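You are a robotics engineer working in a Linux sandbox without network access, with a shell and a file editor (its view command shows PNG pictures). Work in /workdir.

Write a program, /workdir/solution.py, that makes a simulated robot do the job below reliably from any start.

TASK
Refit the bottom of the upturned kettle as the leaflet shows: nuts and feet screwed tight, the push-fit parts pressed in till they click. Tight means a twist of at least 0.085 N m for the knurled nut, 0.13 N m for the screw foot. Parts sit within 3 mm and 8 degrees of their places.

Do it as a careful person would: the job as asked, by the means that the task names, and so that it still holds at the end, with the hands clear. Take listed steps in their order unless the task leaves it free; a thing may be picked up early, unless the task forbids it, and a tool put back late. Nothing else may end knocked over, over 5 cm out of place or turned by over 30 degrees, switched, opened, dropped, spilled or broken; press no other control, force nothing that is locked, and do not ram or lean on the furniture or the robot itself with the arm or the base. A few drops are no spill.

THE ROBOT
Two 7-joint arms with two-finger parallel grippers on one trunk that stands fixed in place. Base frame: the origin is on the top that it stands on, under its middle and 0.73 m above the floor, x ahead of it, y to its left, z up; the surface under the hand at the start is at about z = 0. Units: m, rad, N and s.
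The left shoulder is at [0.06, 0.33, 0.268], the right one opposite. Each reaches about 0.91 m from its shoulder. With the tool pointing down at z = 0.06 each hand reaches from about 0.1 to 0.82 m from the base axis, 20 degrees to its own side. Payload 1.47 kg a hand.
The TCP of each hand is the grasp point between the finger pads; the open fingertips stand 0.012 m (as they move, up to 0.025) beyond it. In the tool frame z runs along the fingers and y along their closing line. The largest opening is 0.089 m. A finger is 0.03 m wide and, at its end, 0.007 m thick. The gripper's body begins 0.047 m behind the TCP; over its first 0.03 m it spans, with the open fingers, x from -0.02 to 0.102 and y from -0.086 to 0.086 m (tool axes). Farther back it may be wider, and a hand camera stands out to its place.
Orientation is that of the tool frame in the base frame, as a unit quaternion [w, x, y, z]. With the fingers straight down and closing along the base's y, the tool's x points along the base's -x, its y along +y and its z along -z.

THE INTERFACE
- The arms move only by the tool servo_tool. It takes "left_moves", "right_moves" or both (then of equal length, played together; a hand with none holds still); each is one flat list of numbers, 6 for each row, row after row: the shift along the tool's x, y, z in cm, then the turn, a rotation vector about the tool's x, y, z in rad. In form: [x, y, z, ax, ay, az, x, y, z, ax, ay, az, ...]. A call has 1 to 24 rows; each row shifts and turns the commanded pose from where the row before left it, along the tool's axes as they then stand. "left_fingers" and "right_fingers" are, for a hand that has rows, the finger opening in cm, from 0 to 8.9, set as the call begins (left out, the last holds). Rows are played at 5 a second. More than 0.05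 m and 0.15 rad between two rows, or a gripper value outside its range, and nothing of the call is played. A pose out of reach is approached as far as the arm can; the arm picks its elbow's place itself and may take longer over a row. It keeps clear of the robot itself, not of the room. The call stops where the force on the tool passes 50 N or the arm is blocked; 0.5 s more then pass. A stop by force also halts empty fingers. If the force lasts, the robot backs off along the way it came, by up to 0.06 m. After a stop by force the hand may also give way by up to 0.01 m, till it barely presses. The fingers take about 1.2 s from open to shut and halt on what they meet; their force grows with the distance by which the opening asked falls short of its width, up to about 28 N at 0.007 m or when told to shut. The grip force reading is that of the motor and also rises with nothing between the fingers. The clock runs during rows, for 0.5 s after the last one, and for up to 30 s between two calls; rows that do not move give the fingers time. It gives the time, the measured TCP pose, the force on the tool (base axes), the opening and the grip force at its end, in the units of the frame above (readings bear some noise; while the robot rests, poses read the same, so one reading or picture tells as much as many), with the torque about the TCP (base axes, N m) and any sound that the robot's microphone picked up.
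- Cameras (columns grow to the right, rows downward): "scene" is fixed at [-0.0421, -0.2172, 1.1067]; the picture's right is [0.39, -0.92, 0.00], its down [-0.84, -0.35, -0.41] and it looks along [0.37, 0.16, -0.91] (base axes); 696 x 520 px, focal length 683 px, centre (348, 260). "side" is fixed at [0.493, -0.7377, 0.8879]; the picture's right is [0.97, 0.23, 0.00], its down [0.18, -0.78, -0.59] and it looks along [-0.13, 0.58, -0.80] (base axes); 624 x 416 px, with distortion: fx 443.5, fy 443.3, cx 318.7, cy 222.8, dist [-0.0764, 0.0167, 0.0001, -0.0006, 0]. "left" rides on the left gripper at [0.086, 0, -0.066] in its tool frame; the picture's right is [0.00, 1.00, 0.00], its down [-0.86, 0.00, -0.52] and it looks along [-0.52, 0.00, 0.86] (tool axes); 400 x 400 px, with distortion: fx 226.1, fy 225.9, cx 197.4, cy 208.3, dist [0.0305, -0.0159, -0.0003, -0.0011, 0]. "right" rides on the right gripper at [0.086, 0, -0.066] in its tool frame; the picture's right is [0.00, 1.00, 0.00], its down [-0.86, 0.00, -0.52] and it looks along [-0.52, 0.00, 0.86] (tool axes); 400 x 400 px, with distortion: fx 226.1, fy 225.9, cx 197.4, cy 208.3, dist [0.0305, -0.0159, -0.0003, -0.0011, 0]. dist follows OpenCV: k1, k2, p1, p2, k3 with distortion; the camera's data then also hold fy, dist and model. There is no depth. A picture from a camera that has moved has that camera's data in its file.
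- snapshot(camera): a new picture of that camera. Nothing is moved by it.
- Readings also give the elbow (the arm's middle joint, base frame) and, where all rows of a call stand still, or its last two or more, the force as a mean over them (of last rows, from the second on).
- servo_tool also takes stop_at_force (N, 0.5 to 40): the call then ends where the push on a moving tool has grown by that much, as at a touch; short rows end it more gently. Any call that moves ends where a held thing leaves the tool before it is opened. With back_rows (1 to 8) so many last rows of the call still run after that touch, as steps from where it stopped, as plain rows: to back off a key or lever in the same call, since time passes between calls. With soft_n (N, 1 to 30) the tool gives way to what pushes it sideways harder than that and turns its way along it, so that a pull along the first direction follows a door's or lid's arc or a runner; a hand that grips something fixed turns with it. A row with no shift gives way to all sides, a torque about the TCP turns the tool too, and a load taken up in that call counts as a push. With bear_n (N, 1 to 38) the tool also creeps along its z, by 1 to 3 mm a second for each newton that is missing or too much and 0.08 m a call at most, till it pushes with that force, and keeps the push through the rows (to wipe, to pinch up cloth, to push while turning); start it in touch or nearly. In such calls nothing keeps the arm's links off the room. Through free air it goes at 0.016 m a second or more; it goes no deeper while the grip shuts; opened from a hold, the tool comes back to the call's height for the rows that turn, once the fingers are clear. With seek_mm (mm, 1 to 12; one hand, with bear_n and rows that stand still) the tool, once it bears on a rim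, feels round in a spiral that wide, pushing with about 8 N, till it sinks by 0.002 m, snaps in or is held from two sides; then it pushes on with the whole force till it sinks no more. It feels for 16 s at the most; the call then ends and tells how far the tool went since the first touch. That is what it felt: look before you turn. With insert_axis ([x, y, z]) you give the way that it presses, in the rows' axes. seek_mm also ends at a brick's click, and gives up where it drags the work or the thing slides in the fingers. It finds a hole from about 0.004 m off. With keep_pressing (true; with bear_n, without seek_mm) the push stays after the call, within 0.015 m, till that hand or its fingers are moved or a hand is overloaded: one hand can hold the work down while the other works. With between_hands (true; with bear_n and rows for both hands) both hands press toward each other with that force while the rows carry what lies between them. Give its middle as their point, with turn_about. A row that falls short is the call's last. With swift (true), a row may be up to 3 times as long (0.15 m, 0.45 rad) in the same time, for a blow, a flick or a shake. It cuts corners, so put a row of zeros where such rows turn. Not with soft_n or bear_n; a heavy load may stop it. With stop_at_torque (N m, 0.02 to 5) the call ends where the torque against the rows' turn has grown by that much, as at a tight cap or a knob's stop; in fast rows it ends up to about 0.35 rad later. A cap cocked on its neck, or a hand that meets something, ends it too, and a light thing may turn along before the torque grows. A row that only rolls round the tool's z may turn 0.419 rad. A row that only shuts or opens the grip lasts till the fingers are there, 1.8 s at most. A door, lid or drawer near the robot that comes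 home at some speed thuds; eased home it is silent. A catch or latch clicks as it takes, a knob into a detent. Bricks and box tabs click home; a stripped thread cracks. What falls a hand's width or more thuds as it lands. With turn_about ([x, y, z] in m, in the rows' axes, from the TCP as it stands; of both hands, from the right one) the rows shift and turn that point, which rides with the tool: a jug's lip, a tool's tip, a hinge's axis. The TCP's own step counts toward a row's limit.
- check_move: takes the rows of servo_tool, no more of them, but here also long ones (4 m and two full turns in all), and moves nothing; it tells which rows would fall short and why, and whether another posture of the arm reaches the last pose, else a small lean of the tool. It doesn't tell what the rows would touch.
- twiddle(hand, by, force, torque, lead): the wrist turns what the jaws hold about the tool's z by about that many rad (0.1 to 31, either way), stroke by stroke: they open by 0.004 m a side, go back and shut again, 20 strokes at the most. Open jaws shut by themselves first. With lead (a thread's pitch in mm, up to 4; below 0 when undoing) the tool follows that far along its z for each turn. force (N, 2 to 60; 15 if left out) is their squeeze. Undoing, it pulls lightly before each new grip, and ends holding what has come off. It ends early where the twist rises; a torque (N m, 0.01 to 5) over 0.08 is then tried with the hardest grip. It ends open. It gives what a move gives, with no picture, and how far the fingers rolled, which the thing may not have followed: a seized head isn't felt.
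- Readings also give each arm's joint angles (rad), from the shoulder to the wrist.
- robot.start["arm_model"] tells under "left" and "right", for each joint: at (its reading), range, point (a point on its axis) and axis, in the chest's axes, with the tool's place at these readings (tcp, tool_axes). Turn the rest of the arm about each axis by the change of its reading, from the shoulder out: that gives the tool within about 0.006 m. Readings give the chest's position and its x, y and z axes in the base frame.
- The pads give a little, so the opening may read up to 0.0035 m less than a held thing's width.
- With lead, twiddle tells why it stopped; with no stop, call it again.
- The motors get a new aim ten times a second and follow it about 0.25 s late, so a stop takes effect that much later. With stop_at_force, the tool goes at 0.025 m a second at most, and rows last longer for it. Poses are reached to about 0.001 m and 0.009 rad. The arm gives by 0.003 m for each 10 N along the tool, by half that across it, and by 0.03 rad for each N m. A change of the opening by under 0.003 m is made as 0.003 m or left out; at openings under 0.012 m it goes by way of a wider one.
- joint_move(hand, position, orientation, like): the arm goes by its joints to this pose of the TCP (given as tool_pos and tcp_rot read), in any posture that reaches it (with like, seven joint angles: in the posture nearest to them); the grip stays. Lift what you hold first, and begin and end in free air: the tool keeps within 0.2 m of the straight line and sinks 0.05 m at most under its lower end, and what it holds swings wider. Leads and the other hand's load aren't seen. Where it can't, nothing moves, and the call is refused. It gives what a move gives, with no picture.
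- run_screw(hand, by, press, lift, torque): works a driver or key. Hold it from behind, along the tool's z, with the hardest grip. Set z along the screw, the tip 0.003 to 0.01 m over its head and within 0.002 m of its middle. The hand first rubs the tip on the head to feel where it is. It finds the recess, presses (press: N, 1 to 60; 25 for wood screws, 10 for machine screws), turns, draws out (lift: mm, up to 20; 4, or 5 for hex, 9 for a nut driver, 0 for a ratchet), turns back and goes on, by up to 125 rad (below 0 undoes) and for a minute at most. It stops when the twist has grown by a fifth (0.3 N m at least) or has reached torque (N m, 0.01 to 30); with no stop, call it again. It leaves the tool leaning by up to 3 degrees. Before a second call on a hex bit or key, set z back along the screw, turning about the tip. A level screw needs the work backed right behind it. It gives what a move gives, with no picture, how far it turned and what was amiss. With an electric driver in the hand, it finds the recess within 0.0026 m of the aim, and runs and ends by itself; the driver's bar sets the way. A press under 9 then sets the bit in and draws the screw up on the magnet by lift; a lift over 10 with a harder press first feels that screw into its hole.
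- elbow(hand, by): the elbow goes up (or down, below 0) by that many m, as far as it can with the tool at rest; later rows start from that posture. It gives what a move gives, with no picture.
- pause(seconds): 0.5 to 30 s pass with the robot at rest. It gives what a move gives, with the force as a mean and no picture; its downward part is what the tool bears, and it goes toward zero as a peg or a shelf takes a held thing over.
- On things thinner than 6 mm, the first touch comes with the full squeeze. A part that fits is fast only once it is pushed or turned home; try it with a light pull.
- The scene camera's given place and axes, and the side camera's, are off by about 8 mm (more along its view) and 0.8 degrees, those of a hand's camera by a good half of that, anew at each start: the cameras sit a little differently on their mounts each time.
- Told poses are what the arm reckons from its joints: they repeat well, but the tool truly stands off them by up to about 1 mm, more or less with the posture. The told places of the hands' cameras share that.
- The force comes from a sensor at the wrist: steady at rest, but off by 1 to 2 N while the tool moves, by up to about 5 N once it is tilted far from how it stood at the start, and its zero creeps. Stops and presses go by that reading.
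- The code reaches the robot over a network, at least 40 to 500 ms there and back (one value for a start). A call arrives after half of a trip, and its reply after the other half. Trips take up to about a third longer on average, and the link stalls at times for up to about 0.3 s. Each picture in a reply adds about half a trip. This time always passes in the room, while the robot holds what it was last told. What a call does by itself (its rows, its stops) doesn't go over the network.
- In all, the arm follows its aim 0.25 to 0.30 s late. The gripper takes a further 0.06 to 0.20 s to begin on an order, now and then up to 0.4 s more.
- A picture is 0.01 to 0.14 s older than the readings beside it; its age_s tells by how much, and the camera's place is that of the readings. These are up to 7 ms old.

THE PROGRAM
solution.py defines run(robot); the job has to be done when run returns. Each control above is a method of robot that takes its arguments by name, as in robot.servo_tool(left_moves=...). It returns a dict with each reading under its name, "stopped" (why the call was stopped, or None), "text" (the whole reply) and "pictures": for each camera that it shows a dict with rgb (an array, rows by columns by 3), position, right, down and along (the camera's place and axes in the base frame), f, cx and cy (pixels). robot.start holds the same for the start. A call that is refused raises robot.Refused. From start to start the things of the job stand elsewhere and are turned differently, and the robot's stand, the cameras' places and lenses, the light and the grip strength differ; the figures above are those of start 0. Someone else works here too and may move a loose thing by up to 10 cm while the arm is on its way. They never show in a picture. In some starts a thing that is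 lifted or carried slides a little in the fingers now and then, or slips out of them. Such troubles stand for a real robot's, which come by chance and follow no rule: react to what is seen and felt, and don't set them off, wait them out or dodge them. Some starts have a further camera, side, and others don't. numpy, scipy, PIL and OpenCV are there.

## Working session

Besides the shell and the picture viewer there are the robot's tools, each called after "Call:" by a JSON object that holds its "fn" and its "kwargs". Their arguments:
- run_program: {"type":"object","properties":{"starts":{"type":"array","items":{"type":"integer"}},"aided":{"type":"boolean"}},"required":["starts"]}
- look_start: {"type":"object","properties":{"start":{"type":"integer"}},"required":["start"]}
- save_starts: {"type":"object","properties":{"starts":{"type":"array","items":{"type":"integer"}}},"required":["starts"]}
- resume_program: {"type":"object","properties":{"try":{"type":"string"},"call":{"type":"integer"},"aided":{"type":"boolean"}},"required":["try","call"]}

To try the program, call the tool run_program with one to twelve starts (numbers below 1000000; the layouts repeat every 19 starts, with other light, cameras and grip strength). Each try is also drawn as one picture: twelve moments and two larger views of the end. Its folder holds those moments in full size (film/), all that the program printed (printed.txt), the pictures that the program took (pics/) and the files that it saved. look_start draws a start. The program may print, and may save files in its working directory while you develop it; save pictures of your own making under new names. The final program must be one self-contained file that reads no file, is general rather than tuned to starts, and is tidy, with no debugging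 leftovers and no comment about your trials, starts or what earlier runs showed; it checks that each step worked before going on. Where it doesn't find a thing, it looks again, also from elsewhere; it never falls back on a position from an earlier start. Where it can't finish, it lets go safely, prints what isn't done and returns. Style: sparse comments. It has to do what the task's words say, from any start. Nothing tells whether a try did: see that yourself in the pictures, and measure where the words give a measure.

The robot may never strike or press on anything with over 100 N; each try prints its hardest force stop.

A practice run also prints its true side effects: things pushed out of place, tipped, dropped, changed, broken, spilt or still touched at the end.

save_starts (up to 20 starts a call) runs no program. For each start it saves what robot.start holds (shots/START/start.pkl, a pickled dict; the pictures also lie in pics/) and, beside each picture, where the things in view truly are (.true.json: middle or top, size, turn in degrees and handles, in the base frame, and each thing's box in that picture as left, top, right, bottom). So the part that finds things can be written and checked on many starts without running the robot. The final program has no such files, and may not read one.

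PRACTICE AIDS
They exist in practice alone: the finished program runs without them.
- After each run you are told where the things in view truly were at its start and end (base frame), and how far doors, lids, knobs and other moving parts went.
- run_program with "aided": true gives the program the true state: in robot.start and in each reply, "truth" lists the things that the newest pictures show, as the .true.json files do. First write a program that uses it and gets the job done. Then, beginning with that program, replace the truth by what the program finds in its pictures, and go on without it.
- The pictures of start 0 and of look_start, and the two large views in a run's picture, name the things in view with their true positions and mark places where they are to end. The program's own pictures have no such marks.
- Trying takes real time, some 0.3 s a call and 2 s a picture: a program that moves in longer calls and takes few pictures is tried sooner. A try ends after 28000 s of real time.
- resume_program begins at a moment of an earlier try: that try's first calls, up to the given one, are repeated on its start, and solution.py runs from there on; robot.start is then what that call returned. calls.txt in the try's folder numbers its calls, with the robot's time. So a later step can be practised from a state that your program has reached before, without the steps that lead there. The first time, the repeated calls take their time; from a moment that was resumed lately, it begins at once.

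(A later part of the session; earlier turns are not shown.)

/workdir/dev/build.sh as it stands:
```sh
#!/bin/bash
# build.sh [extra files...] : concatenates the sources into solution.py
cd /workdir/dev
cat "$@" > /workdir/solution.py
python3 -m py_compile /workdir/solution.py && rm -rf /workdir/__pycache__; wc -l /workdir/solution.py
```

```bash
cd /workdir && wc -l dev/src/*.py && cat dev/b.sh && cat dev/x_keep.py
```

```text
   131 dev/src/a_geo.py
   123 dev/src/b_arm.py
   210 dev/src/c_move.py
   116 dev/src/d_parts.py
   251 dev/src/e_see.py
   132 dev/src/f_find.py
   256 dev/src/g_spot.py
   343 dev/src/h_scene.py
   224 dev/src/i_grasp.py
   529 dev/src/j_job.py
  2315 total
#!/bin/bash
cd /workdir/dev; ./build.sh src/*.py x_keep.py "$@"


import pickle, time, zlib
T0 = time.time(); DEVB = [None]; LOG = []
def note(*a):
    b = DEVB[0]
    line = '%7.1f %4d ' % (b.reply['time_s'], getattr(b, 'calls', 0)) if b else ''
    line += ' '.join(str(x) for x in a).replace('np.float64', '').replace('np.float32', '')
    LOG.append(line); open('log.txt', 'a').write(line + '\n')
def watch(b): DEVB[0] = b; pickle.dump(b.robot.start['arm_model'], open('model.pkl', 'wb'))
def called(b, control, a):
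    b.calls = getattr(b, 'calls', 0) + 1
    r = b.reply; h = a.get('hand') or ('left' if 'left_moves' in a else 'right' if 'right_moves' in a else getattr(b, 'lasthand', 'left')); b.lasthand = h
    arm = b.arms[h == 'right']
    open('calls_dev.txt', 'a').write('%7.1f %4d %s %s p %s w %.1f g %.1f F %s M %s %s | %s | %s\n' % (r['time_s'], b.calls, control[:5], h[0], (arm.pose[:3, 3] * 1000).round(1), r[h + '_gripper_width'] * 1000, r[h + '_gripper_force'], arm.force, arm.torque,
        {k: (len(v) // 6 if k.endswith('moves') else round(v, 2)) for k, v in a.items() if k not in ('hand', 'position', 'orientation', 'like')}, r['stopped'], r.get('heard')))
    if r.get('heard') and 'snap' not in str(r['heard']): note('HEARD', r['heard'])
    if r['stopped'] and 'stop_at_force' not in a and 'stop_at_torque' not in a: note('STOPPED', r['stopped'], arm.q.round(3).tolist(), np.round(a.get('like', 0), 3).tolist())
def keep(b, arm, reply, tag=''):
    b.n = getattr(b, 'n', 0) + 1; b.calls = getattr(b, 'calls', 0) + 1
    d = dict(reply['pictures'][arm.name]); d['state'] = {k: v for k, v in b.reply.items() if k not in ('pictures', 'text', 'truth')}
    d['truth'] = reply.get('truth'); d['hand'] = arm.name; d['lens'] = arm.lens
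    d['scene'] = dict(kettle=b.kettle, leaflet=b.leaflet, walls=b.walls, room=b.room, lens={a.name: a.lens for a in b.arms}, fitted=len(b.fitted), parking=[a.parking for a in b.arms],
                      loose=[(t.kind.name, t.pose, t.trust) for t in b.loose], bare=b.bare, held=arm.held and (arm.held.kind.name, arm.held.pose, arm.held.width))
    pickle.dump(d, open('v%03d.pkl' % b.n, 'wb'))
    note('[v%03d %s real %.0f cpu %.0f]' % (b.n, arm.name, time.time() - T0, time.process_time()))
def report(b):
    print('sim %.0f real %.0f cpu %.0f' % (b.reply['time_s'], time.time() - T0, time.process_time()), 'seeks', sum('SEEK' in l for l in LOG))
    for l in [l for l in LOG if 'TROUBLE' in l or 'HEARD' in l][:4]: print(l[:90])
```

```bash
cd /workdir && sed -n 1,420p dev/src/j_job.py
```

```text
# ---------------------------------------------------------------- handling

class Handler(Planner):
    def gripping(self, arm):
        width, force = (0.013, 2.5) if arm.held.kind is SEAL else (arm.held.width - 0.004, 8)
        return arm.opening > width and self.reply[arm.name + "_gripper_force"] > force

    def check_hold(self, arm):
        if not self.gripping(arm):
            name, self.last_place = arm.held.kind.name, arm.pose[:3, 3]
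            arm.hold(None)
            raise Trouble("the %s slipped out" % name)

    def take(self, step):
        """Ends with the step's part held upright from above."""
        thing, watcher, shifts, looks, hovers = None, None, 0, 0, 0
        for _ in range(24):
            self.stay = 1.5 * max(hovers, 1)
            if thing is None:
                thing, watcher = self.find(step.kind, self.last_place), None
            self.last_place, thing.shifts = thing.middle, shifts
            unsure = thing.doubtful or not (thing.upright or thing.evidence or thing.expected)
            plan = None if unsure else self.plan_grasp(thing, step)
            looks = looks + 1 if plan is None and not unsure else looks
            if looks > 2:
                self.dismiss(thing)
                raise Trouble("no way to take the %s" % thing.kind.name)
            if plan is None:
                watcher = self.look_round(thing)
                thing = self.examine(watcher, thing)
                continue
            arm, grasp, self.plan = plan.arm, plan.tag, plan
            note("plan", step.kind.name, arm.name, "cost", round(plan.cost, 2), round(grasp.cost, 2), "lean", round(np.arccos(min(1, -plan.goal[2, 2])) / DEG), "final" if grasp.lay is None else grasp.lay[2, :3].round(1), (thing.middle / MM).round(1), thing.pose[2, :3].round(2))  # DEV
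            if step.kind is COVER and grasp.lay is None and not self.measured_from(grasp.onward):
                self.measure_kettle(grasp.onward)
                watcher = None
            if abs(arm.opening - plan.opening) > 0.002:
                self.fingers(arm, plan.opening)
            if watcher is not arm or not self.stands_at(arm, plan.hover):
                self.go(arm, plan.hover, plan.posture)
                thing, watcher, hovers = self.examine(arm, thing), arm, hovers + 1
                continue
            self.stay, hovers = 1.5, 0
            self.pick(plan, thing)
            if grasp.lay is None:
                return arm, grasp
            shifts += size(grasp.lay[2, :3] - thing.pose[2, :3]) < 0.1 and not thing.propped
            thing, watcher = self.put(arm, step, grasp.lay), None
        raise Trouble("the %s does not come right" % step.kind.name)

    def measured_from(self, plan):
        return self.gauge is not None and self.gauge[0] is plan.arm and size(turn_of(inv(self.gauge[1]) @ plan.goal)) < 0.6

    def measure_kettle(self, plan):
        """The cover hides the kettle, so the camera measures it beforehand from where the hand will come."""
        self.go(plan.arm, plan.hover, plan.posture)
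        self.track_kettle(self.look(plan.arm))
        self.gauge = plan.arm, plan.goal

    def pick(self, plan, thing):
        arm, grasp = plan.arm, plan.tag
        self.slide(arm, moved(plan.goal, plan.way * 0.025))
        if self.slide(arm, plan.goal, step=0.005, stop_at_force=5)["stopped"] and apart(arm.pose, plan.goal) > 0.002:
            self.loose.remove(thing)
            raise Trouble("the fingers met something on the way to the %s" % thing.kind.name)
        self.settle(arm, plan.goal)
        self.fingers(arm, 0.02 if thing.kind is SEAL else 0)
        held = Thing(thing.kind, inv(arm.pose) @ thing.pose, 1)
        held.pose[1, 3], held.width = inv(grasp.pose)[1, 3], grasp.width
        note("pick", "width", round(arm.opening / MM, 1), "of", round(grasp.width / MM, 1), "off", ((inv(plan.goal) @ arm.pose)[:3, 3] / MM).round(2))  # DEV
        self.loose.remove(thing)
        arm.hold(held)
        leeway = 0.004 if grasp.lay is not None else 0.0025
        if not self.gripping(arm) or thing.kind is not SEAL and abs(arm.opening - grasp.width) > leeway:
            arm.hold(None)
            self.fingers(arm, plan.opening)
            self.slide(arm, plan.hover)
            self.scan(self.look(arm))
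            raise Trouble("the fingers did not close on the %s" % thing.kind.name)
        if thing.kind in (BLUE_LINK, RED_LINK) and grasp.lay is None and (arm.opening > 0.013) != (grasp.width > 0.013):
            held.pose, held.width = held.pose @ at(yaw=np.pi / 2), 0.026 - grasp.width
        self.look(arm)  # DEV
        self.slide(arm, plan.hover)
        self.check_hold(arm)

    def put(self, arm, step, lay):
        """Sets the held part down on a bare place, turned as given."""
        for _ in range(4):
            plan = self.plan = self.plan_put(arm, step, lay)
            self.go(arm, plan.hover, plan.posture)
            self.check_hold(arm)
            self.scan(self.look(arm))
            placed = plan.tag
            if self.fine_gap(plan.goal[None], plan.opening)[0] > 0 and clearance([thing.solid for thing in self.loose], placed.filling()[None], 0.0)[0] > 0.005:
                break
        note("put", (placed.middle / MM).round(1), "drop", round((plan.goal @ arm.held.pose - placed.pose)[2, 3] / MM, 1), "lean", round(np.arccos(min(1, -plan.goal[2, 2])) / DEG), round(plan.cost, 2))  # DEV
        self.slide(arm, moved(plan.goal, UP * 0.012))
        self.settle(arm, moved(plan.goal, UP * 0.008))
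        self.slide(arm, moved(plan.goal, -UP * 0.004), step=0.002, stop_at_force=2.5)
        self.fingers(arm, plan.opening)
        arm.hold(None)
        self.slide(arm, plan.hover)
        placed.expected = True
        self.loose.append(placed)
        return placed


# ---------------------------------------------------------------- fitting

class Fitter(Handler):
    def __init__(self, robot):
        super().__init__(robot)
        self.last_place = self.gauge = self.plan = None
        self.zero = np.zeros(3)

    def height(self, arm, goal):
        return arm.pose[2, 3] - goal[2, 3]

    def inward(self, arm):
        way = (arm.base - arm.pose[:3, 3]) * (1, 1, 0)
        return way / size(way)

    def press(self, arm, most, done=lambda: False, stride=9):
        """Pushes straight down in steps, making up for the arm's sideways give."""
        start, leaned = arm.pose[:3, 3].copy(), (arm.force - self.zero)[2]
        for _ in range(16):
            force = arm.force - self.zero
            if done() or force[2] > most - 2:
                break
            more = min(stride, most - force[2])
            aside = self.inward(arm) * (force[2] + more - leaned) * 0.06 * MM + (force * 0.12 * MM + 0.3 * (start - arm.pose[:3, 3])) * (1, 1, 0)
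            leaned = force[2] + more
            self.nudge(arm, aside - UP * more * 0.4 * MM)

    def ease(self, arm):
        for _ in range(6):
            force = arm.force - self.zero
            if force[2] < 3:
                break
            self.nudge(arm, (UP * force[2] * 0.4 - self.inward(arm) * force[2] * 0.07 + force * (0.12, 0.12, 0)) * MM)

    def come_over(self, arm, pose):
        self.slide(arm, pose, rest=1)
        self.settle(arm, pose)
        self.call("pause", seconds=0.5)
        self.zero = arm.force

    def touch_down(self, arm, goal, force=4):
        self.slide(arm, moved(goal, -UP * 0.003), step=0.003, stop_at_force=force)

    def in_hand(self, arm, view):
        """How the held part has slid along the pads, as far as the camera can tell."""
        held = arm.held
        body, pose = centred(held.kind), arm.pose @ held.pose @ at(*held.kind.middle)
        x, y, z = arm.pose[:3, :3].T
        free = np.array([np.r_[x, 0, 0, 0], np.r_[0, 0, 0, y], np.r_[y, 0, 0, 0], np.r_[0, 0, 0, z]])
        best = search([view], body, pose, grid(free, (0.008, 0.0005), (0.2, 0.05), (0.0005, 0.0005)), every=1 + 3 * (held.kind is COVER))
        best, agree, _ = refine([view], body, best, free[:3 + bool(held.kind.period)], reaches=(2, 1.5, 1.5, 1.2))
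        note("in hand", ((best - pose)[:3, 3] @ arm.pose[:3, :3] / MM).round(2), (turn_of(best @ inv(pose)) @ arm.pose[:3, :3] / DEG).round(1), round(agree, 2))  # DEV
        return inv(arm.pose) @ best @ at(*-held.kind.middle), agree

    def seat_plan(self, arm, step, held):
        plans = self.seat_plans([arm], step, Grasp(inv(held.pose), held.width))
        if not plans:
            raise Trouble("no way to the seat of the %s" % step.kind.name)
        return min(plans, key=lambda plan: plan.cost)

    def insert(self, arm, step):
        held = arm.held
        plan = self.seat_plan(arm, step, held)
        seat, self.plan = inv(self.kettle) @ plan.goal @ held.pose, plan
        self.go(arm, plan.hover, plan.posture)
        self.check_hold(arm)
        if step.kind is not COVER:
            self.track_kettle(self.look(arm))
            self.slide(arm, moved(self.kettle @ seat @ inv(held.pose), UP * (step.meets + 0.012)))
        view = self.look(arm)
        if step.kind is not COVER:
            self.track_kettle(view, 0.002)
        else:
            grip, agree = self.in_hand(arm, view)
            held.pose = grip if agree > 0.4 else held.pose
        goal = self.kettle @ seat @ inv(held.pose)
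        self.clicks = 0
        self.come_over(arm, moved(goal, UP * (step.meets + 0.004)))
        self.check_hold(arm)
        note("over", ((arm.pose - goal)[:3, 3] / MM).round(2))  # DEV
        self.enter(arm, step, goal)
        getattr(self, step.finish)(arm, step, goal)
        self.slide(arm, moved(arm.pose, UP * (plan.hover[2, 3] - arm.pose[2, 3])))

    def enter(self, arm, step, goal):
        """Lowers the part till it stops, and feels for its guide where it stops too high."""
        limit = (step.meets + step.sinks) / 2 if step.finish != "work_on" else step.meets - 0.002
        self.touch_down(arm, goal, 1.5 if step.kind is SEAL else 4)
        note("down", ((arm.pose - goal)[:3, 3] / MM).round(2), "limit", round(limit / MM, 1))  # DEV
        if step.kind is SEAL:
            return
        for reach, most in (0, 10), (2, 16), (3, 19), (4, 19):
            if reach:
                self.ease(arm)
                self.play(arm, np.zeros((3, 6)), bear_n=6, seek_mm=reach)
                note("SEEK", ((arm.pose - goal)[:3, 3] / MM).round(2), str(self.reply["stopped"])[28:70])  # DEV
                self.check_hold(arm)
            if step.kind in SNUG and self.height(arm, goal) < step.meets + 0.001:
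                self.twist_down(arm, goal, limit, range(7, most + 1, 3))
            if size((arm.pose - goal)[:2, 3]) > 0.0065:
                break
            if self.height(arm, goal) < limit or self.clicks:
                return
        if self.draws_off(arm, step.meets):
            raise Trouble("the %s does not go onto its seat" % step.kind.name)

    def wiggle(self, arm, down, turn=0.1):
        self.play(arm, [(0, 0, 25 * down, 0, 0, way * turn) for way in (1, -1, -1, 1)])

    def twist_down(self, arm, goal, height, forces, turn=0.1):
        """Works a snug round part down to a height."""
        for most in forces:
            if self.height(arm, goal) < height or self.clicks:
                return
            self.press(arm, most)
            note("work", most, ((arm.pose - goal)[:3, 3] / MM).round(2), (arm.force - self.zero).round(1))  # DEV
            if self.height(arm, goal) > height and not self.clicks:
                self.wiggle(arm, 0.0007, turn)

    def let_go(self, arm):
        self.ease(arm)
        self.fingers(arm, arm.held.width + 0.006)
        arm.hold(None)

    def draws_off(self, arm, height):
        """Draws the held part off its guide. The kettle is light, so a part that sticks is set back instead."""
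        self.ease(arm)
        low = arm.pose
        for rise in np.arange(0.004, height + 0.01, 0.005):
            self.slide(arm, moved(low, UP * rise), step=0.002, rest=3)
            note("draw", round(rise / MM), (arm.force - self.zero).round(1))  # DEV
            if (arm.force - self.zero)[2] < -2:
                self.slide(arm, low, step=0.002)
                return False
        return True

    def take_back(self, arm, step, fault):
        if self.draws_off(arm, step.meets):
            raise Trouble("the %s %s" % (step.kind.name, fault))
        self.let_go(arm)
        raise Lost("the %s %s, and sticks" % (step.kind.name, fault))

    def regrip(self, arm, step, held, height):
        """Takes hold again of a part that stands so high over its seat; returns the tool's pose at the seat."""
        self.slide(arm, moved(arm.pose, UP * 0.03))
        self.fingers(arm, held.width + 0.007)
        plan = self.seat_plan(arm, step, held)
        self.go(arm, plan.hover, plan.posture)
        grip = moved(plan.goal, UP * max(height, 0))
        if self.slide(arm, grip, step=0.005, stop_at_force=5)["stopped"] and apart(arm.pose, grip) > 0.002:
            raise Lost("the %s stands askew" % step.kind.name)
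        self.come_over(arm, grip)
        self.fingers(arm, 0)
        arm.hold(held)
        self.check_hold(arm)
        return plan.goal

    def lay(self, arm, step, goal):
        self.press(arm, 7)
        note("laid", ((arm.pose - goal)[:3, 3] / MM).round(2), self.clicks)  # DEV
        if self.height(arm, goal) > 0.002:
            self.take_back(arm, step, "stays too high")
        self.let_go(arm)

    def work_on(self, arm, step, goal):
        """The pipe may catch on the heater beside it, and is then tried further inward.
        Under a harder push the pads may slide, so its top is felt afterwards."""
        held, inward = arm.held, (self.kettle - goal)[:3, 3] * (1, 1, 0)
        for _ in range(3):
            for shift, most in (0, 9), (0.7, 12), (1.2, 15), (1.6, 18):
                if shift:
                    self.ease(arm)
                    self.wiggle(arm, -0.002)
                    self.settle(arm, moved(goal, UP * self.height(arm, goal) + inward / size(inward) * shift * MM))
                self.twist_down(arm, goal, 0.0015, range(6, most + 1, 3))
                if self.height(arm, goal) < 0.0015:
                    self.press(arm, 22)
                    break
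            note("laid", ((arm.pose - goal)[:3, 3] / MM).round(2), self.clicks)  # DEV
            self.let_go(arm)
            left = 0 if most < 15 else self.push_top(arm, self.reach_top(arm, step, 0), step.meets, 6)
            if abs(left) < 0.0018:
                return
            goal = self.regrip(arm, step, held, left)
        self.take_back(arm, step, "stays too high")

    def click(self, arm, step, goal):
        held = arm.held
        self.press(arm, 33, lambda: self.clicks or self.height(arm, goal) < -0.003)
        note("clicked", self.clicks, ((arm.pose - goal)[:3, 3] / MM).round(2), (arm.force - self.zero).round(1))  # DEV
        self.let_go(arm)
        for most in 40, 44:
            if not self.clicks:
                left = self.push_top(arm, self.reach_top(arm, step, 0), step.meets, most, lambda: self.clicks)
        if not self.clicks:
            self.twist_down(arm, self.regrip(arm, step, held, left), -0.002, range(8, 30, 4), 0.1 * (step.kind in SNUG))
            if not self.clicks:
                self.take_back(arm, step, "does not click")
            self.let_go(arm)

    def reach_top(self, arm, step, opening, yaws=ROUND, rise=0.0):
        """Brings the fingertips over a part; returns the pose in which they would rest on it once it is seated."""
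        top = step.kind.body[0, 6] if step.kind is SWITCH_ARM else step.kind.extent[2]
        spot = self.kettle @ step.seat @ at(*step.kind.pinches[0][0][0, :2], top + rise + fingertip(opening))
        self.slide(arm, moved(arm.pose, UP * (spot[2, 3] + 0.034 - arm.pose[2, 3])))
        plan = min(self.plans([arm], [spot @ at(yaw=yaw) @ DOWN for yaw in yaws], opening), key=lambda plan: plan.cost, default=None)
        if plan is None:
            raise Lost("no room to press on the %s" % step.kind.name)
        local = inv(self.kettle) @ plan.goal
        self.tried.append(plan)
        self.fingers(arm, opening)
        self.go(arm, plan.hover, plan.posture)
        self.track_kettle(self.look(arm))
        return self.kettle @ local

    def push_top(self, arm, goal, height, most, done=lambda: False):
        """Presses with the fingertips on a part that stands about so high over its seat; returns how high it ends."""
        self.come_over(arm, moved(goal, UP * (height + 0.005)))
        self.touch_down(arm, goal, 3)
        note("top", ((arm.pose - goal)[:3, 3] / MM).round(2))  # DEV
        self.press(arm, most, done)
        left = self.height(arm, goal)
        note("top pressed", round(left / MM, 2), (arm.force - self.zero).round(1), round(arm.opening / MM, 1))  # DEV
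        self.ease(arm)
        return left

    def slip_over(self, arm, step, goal):
        """The seal is oval in the grip and rounds out on the coupler's top."""
        for opening in 0.024, 0.028, 0.032, 0.038:
            self.fingers(arm, opening)
        arm.hold(None)
        self.push_seal(arm, step)

    def perch(self, view, step):
        """The pose of the seal's middle as it perches on the coupler."""
        body, free, fits = centred(SEAL), np.eye(6), []
        for yaw, tilt in [(0, 0), *itertools.product(ROUND[::2], (0.22, 0.45))]:
            pose = self.kettle @ step.seat @ at(z=step.meets + SEAL.middle[2] - 0.011 * tilt, yaw=yaw) @ spin(y=tilt)
            fits.append(search([view], body, pose, grid(free, (0.004, 0.001), (0.004, 0.001), (0.002, 0.001))))
        pose = max(fits, key=lambda pose: edge_score([view], body, pose))
        pose, agree, _ = refine([view], body, pose, free[[0, 1, 3, 4]], reaches=(2, 1.5, 1.5, 1.2))
        note("seal lean", round(np.arccos(pose[2, 2]) / DEG), round(agree, 2))  # DEV
        return pose if agree > 0.5 else fits[0]

    def level_seal(self, arm, step, perch):
        """A push would wedge a seal that leans far. The coupler keeps it round, so it is gripped and turned level."""
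        axis = perch[:3, 2]
        yaws = np.arctan2(axis[1], axis[0]) - heading(self.kettle) + np.array([75, 90, 105, -75, -90, -105]) * DEG
        level = self.reach_top(arm, step, 0.039, yaws, step.meets - SEAL.extent[2] + 0.001)
        middle = carry(self.kettle @ step.seat, UP * (step.meets + SEAL.middle[2] - 0.002))
        grip = frame(perch[:3, 3], np.cross(UP, axis) / size(axis[:2]) * np.arccos(axis[2])) @ at(*-middle) @ level
        self.come_over(arm, moved(level, UP * 0.03))
        self.come_over(arm, moved(grip, axis * 0.016))
        self.slide(arm, grip, step=0.003, stop_at_force=5)
        self.fingers(arm, 0.022)
        note("gripped", round(arm.opening / MM, 1), (arm.force - self.zero).round(1), arm.torque)  # DEV
        self.slide(arm, level, turn=0.05, rest=1)
        note("levelled", ((arm.pose - level)[:3, 3] / MM).round(2), round(arm.opening / MM, 1), (arm.force - self.zero).round(1), arm.torque)  # DEV
        self.twist_down(arm, level, -0.006, (5, 7, 8, 10, 12), 0.2)
        self.ease(arm)
        self.fingers(arm, 0.038)

    def push_seal(self, arm, step):
        """Presses the seal level and flush with the coupler's top, then down from both sides."""
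        left, flush = step.meets, step.meets - SEAL.extent[2]
        for count, opening in enumerate((0.0245, 0.026, 0.0245, 0.027, 0.0255, 0.0245, 0.026)):
            goal = self.reach_top(arm, step, opening)
            if left > flush - 0.004:
                for _ in range(3):
                    perch = self.perch(arm.last_view, step)
                    if perch[2, 2] > np.cos(16.5 * DEG):
                        break
                    self.level_seal(arm, step, perch)
                    goal = self.reach_top(arm, step, opening)
                self.fingers(arm, 0.014)
                self.push_top(arm, goal, step.meets, 0)
                self.twist_down(arm, goal, flush + 0.001, (4, 5, 6, 7, 8, 10, 13, 16, 20, 24)[:6 + count], 0.35)
                self.ease(arm)
                left = self.height(arm, goal)
                note("flat", round(left / MM, 1))  # DEV
                if left > flush + 0.0025:
                    continue
                self.slide(arm, moved(goal, UP * (left + 0.005)))
                self.fingers(arm, opening)
            left = self.push_top(arm, goal, left, 26, lambda: arm.opening < opening - 0.002)
            self.fingers(arm, 0.037)
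            if left < -0.006:
                raise Trouble("the seal is not on the coupler")
            if left < (0.0015 if count else 0.0007):
                return
        raise Lost("the seal does not go down")

    def free_arc(self, arm, axis, opening):
        """The widest range of turns of the tool about its present one that touches nothing."""
        turns = np.arange(-66, 67) * 5 * DEG
        poses = np.array([axis @ at(yaw=turn) for turn in turns])
        joint = arm.q[6] - arm.side * turns
        free = (self.fine_gap(poses, opening) > 1.2 * MM) & (joint > arm.low[6] + 0.2) & (joint < arm.high[6] - 0.2)
        Q = np.c_[np.tile(arm.q[:6], (len(turns), 1)), joint]
        free &= self.gaps(arm, Q, opening)[0] > 0.004
        free[66] = True
        arcs = ndimage.label(free)[0]
        return turns[arcs == arcs[66]][[0, -1]]

    def screw(self, arm, step, goal):
        """Turns stroke by stroke, and at the end in small steps till the twist is there."""
        self.press(arm, 6)
        self.ease(arm)
        opening = arm.held.width + 0.006
        axis = moved(goal, (arm.pose - goal)[:3, 3] * (0.5, 0.5, 0))
        first, last = self.free_arc(arm, axis, opening)
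```

```bash
cd /workdir && sed -n 420,540p dev/src/j_job.py
```

```text
        first, last = self.free_arc(arm, axis, opening)
        note("arc", round(first / DEG), round(last / DEG), "height", round(self.height(arm, goal) / MM, 2))  # DEV
        height, angle, turned, idle, slowly = step.sinks, 0.0, 0.0, [arm.torque[2]], False

        def turn_to(end, most, fingers=None, lead=0.0, **options):
            count = int(np.ceil(abs(end - angle) / most))
            row = (0, 0, 100 * lead * (end - angle) / count / 2 / np.pi, 0, 0, (end - angle) / count)
            self.play(arm, [np.zeros(6)] * (fingers is not None) + [row] * count, fingers, **options)
            middle = (angle + end) / 2
            return middle + wrap(turn_of(inv(axis) @ arm.pose)[2] - middle)

        while turned < 2 * np.pi * (step.sinks / step.pitch + 4):
            shut = None
            if angle > last - 0.15:
                angle = turn_to(first, 0.4, opening)
                self.settle(arm, moved(axis, UP * height) @ at(yaw=first))
                idle.append(arm.torque[2])
                if slowly:
                    self.fingers(arm, 0)
                else:
                    shut = 0
            before = angle
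            if slowly:
                angle = turn_to(angle + 0.1, 0.4, shut)
            else:
                angle = turn_to(last, 0.4, shut, step.pitch, stop_at_torque=0.1)
            turned += angle - before
            height = max(height - step.pitch * (angle - before) / 2 / np.pi, 0)
            twist = arm.torque[2] - np.median(idle[-8:])
            note("stroke", slowly, round(turned / 2 / np.pi, 2), "twist", round(twist, 3), "w", round(arm.opening / MM, 1), (arm.force - self.zero).round(1), bool(self.reply["stopped"]))  # DEV
            self.check_hold(arm)
            if twist > step.twist:
                if height < 1.5 * step.pitch:
                    break
                last = angle - 0.3
                if last < first + 0.4:
                    self.let_go(arm)
                    raise Lost("the %s jams before it is down" % step.kind.name)
            slowly = twist > 0.035 or (not slowly and bool(self.reply["stopped"]))
        else:
            self.take_back(arm, step, "does not get tight")
        self.play(arm, (0, 0, 0, 0, 0, -0.02))
        self.let_go(arm)

    def recover(self):
        """Lifts the hands clear and sets down what they hold."""
        for arm in self.arms:
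            if not arm.held and arm.opening < 0.004:
                self.fingers(arm, 0.012)
            for _ in range(8):
                if self.hand_gap(arm, arm.pose[None], arm.opening)[0] > 0.011:
                    break
                self.slide(arm, moved(arm.pose, UP * 0.02 if arm.pose[2, 2] < -0.95 else -0.02 * arm.pose[:3, 2]))
            if arm.held:
                self.check_hold(arm)
                up = (arm.pose @ arm.held.pose)[2, :3]
                lay = spin(*turn_of(max((T for T, _ in arm.held.kind.rests), key=lambda T: T[2, :3] @ up)))
                placed = self.put(arm, STEPS[len(self.fitted)], lay)
                placed.expected, placed.doubtful = False, placed.kind is not COVER

    def fit(self, step):
        self.last_place, self.sought, self.tried, self.refuted = None, None, [], []
        for _ in range(6):
            try:
                self.plan = None
                self.recover()
                note("STEP", step.kind.name)  # DEV
                arm, _ = self.take(step)
                self.insert(arm, step)
                self.fitted.append(step)
                self.track_kettle(self.look(arm))
                return
            except Lost:
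                raise
            except Trouble as trouble:
                note("TROUBLE", trouble)  # DEV
                if step in self.fitted:
                    return
                reason = trouble
                self.tried += [self.plan] * (self.plan is not None)
        raise reason

    def complete(self):
        wanted = [step.kind for step in STEPS] + [HOLDER]
        return all(sum(thing.trust > 0.22 for thing in self.known(kind)) >= wanted.count(kind) for kind in wanted)

    def work(self):
        for view in self.get_bearings():
            self.scan(view)
        self.survey(self.complete)
        for step in STEPS:
            self.fit(step)


def run(robot):
    fitter = Fitter(robot)
    watch(fitter)  # DEV
    try:
        fitter.work()
    except (Trouble, robot.Refused) as trouble:
        print("Stopped:", trouble)
    try:
        fitter.recover()
        for arm in fitter.arms:
            fitter.park(arm)
    except (Trouble, robot.Refused) as trouble:
        print("While clearing the hands:", trouble)
    left = [step.kind.name for step in STEPS if step not in fitter.fitted]
    print("Not done: " + ", ".join(left) if left else "All parts are fitted.")
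    report(fitter)  # DEV
```

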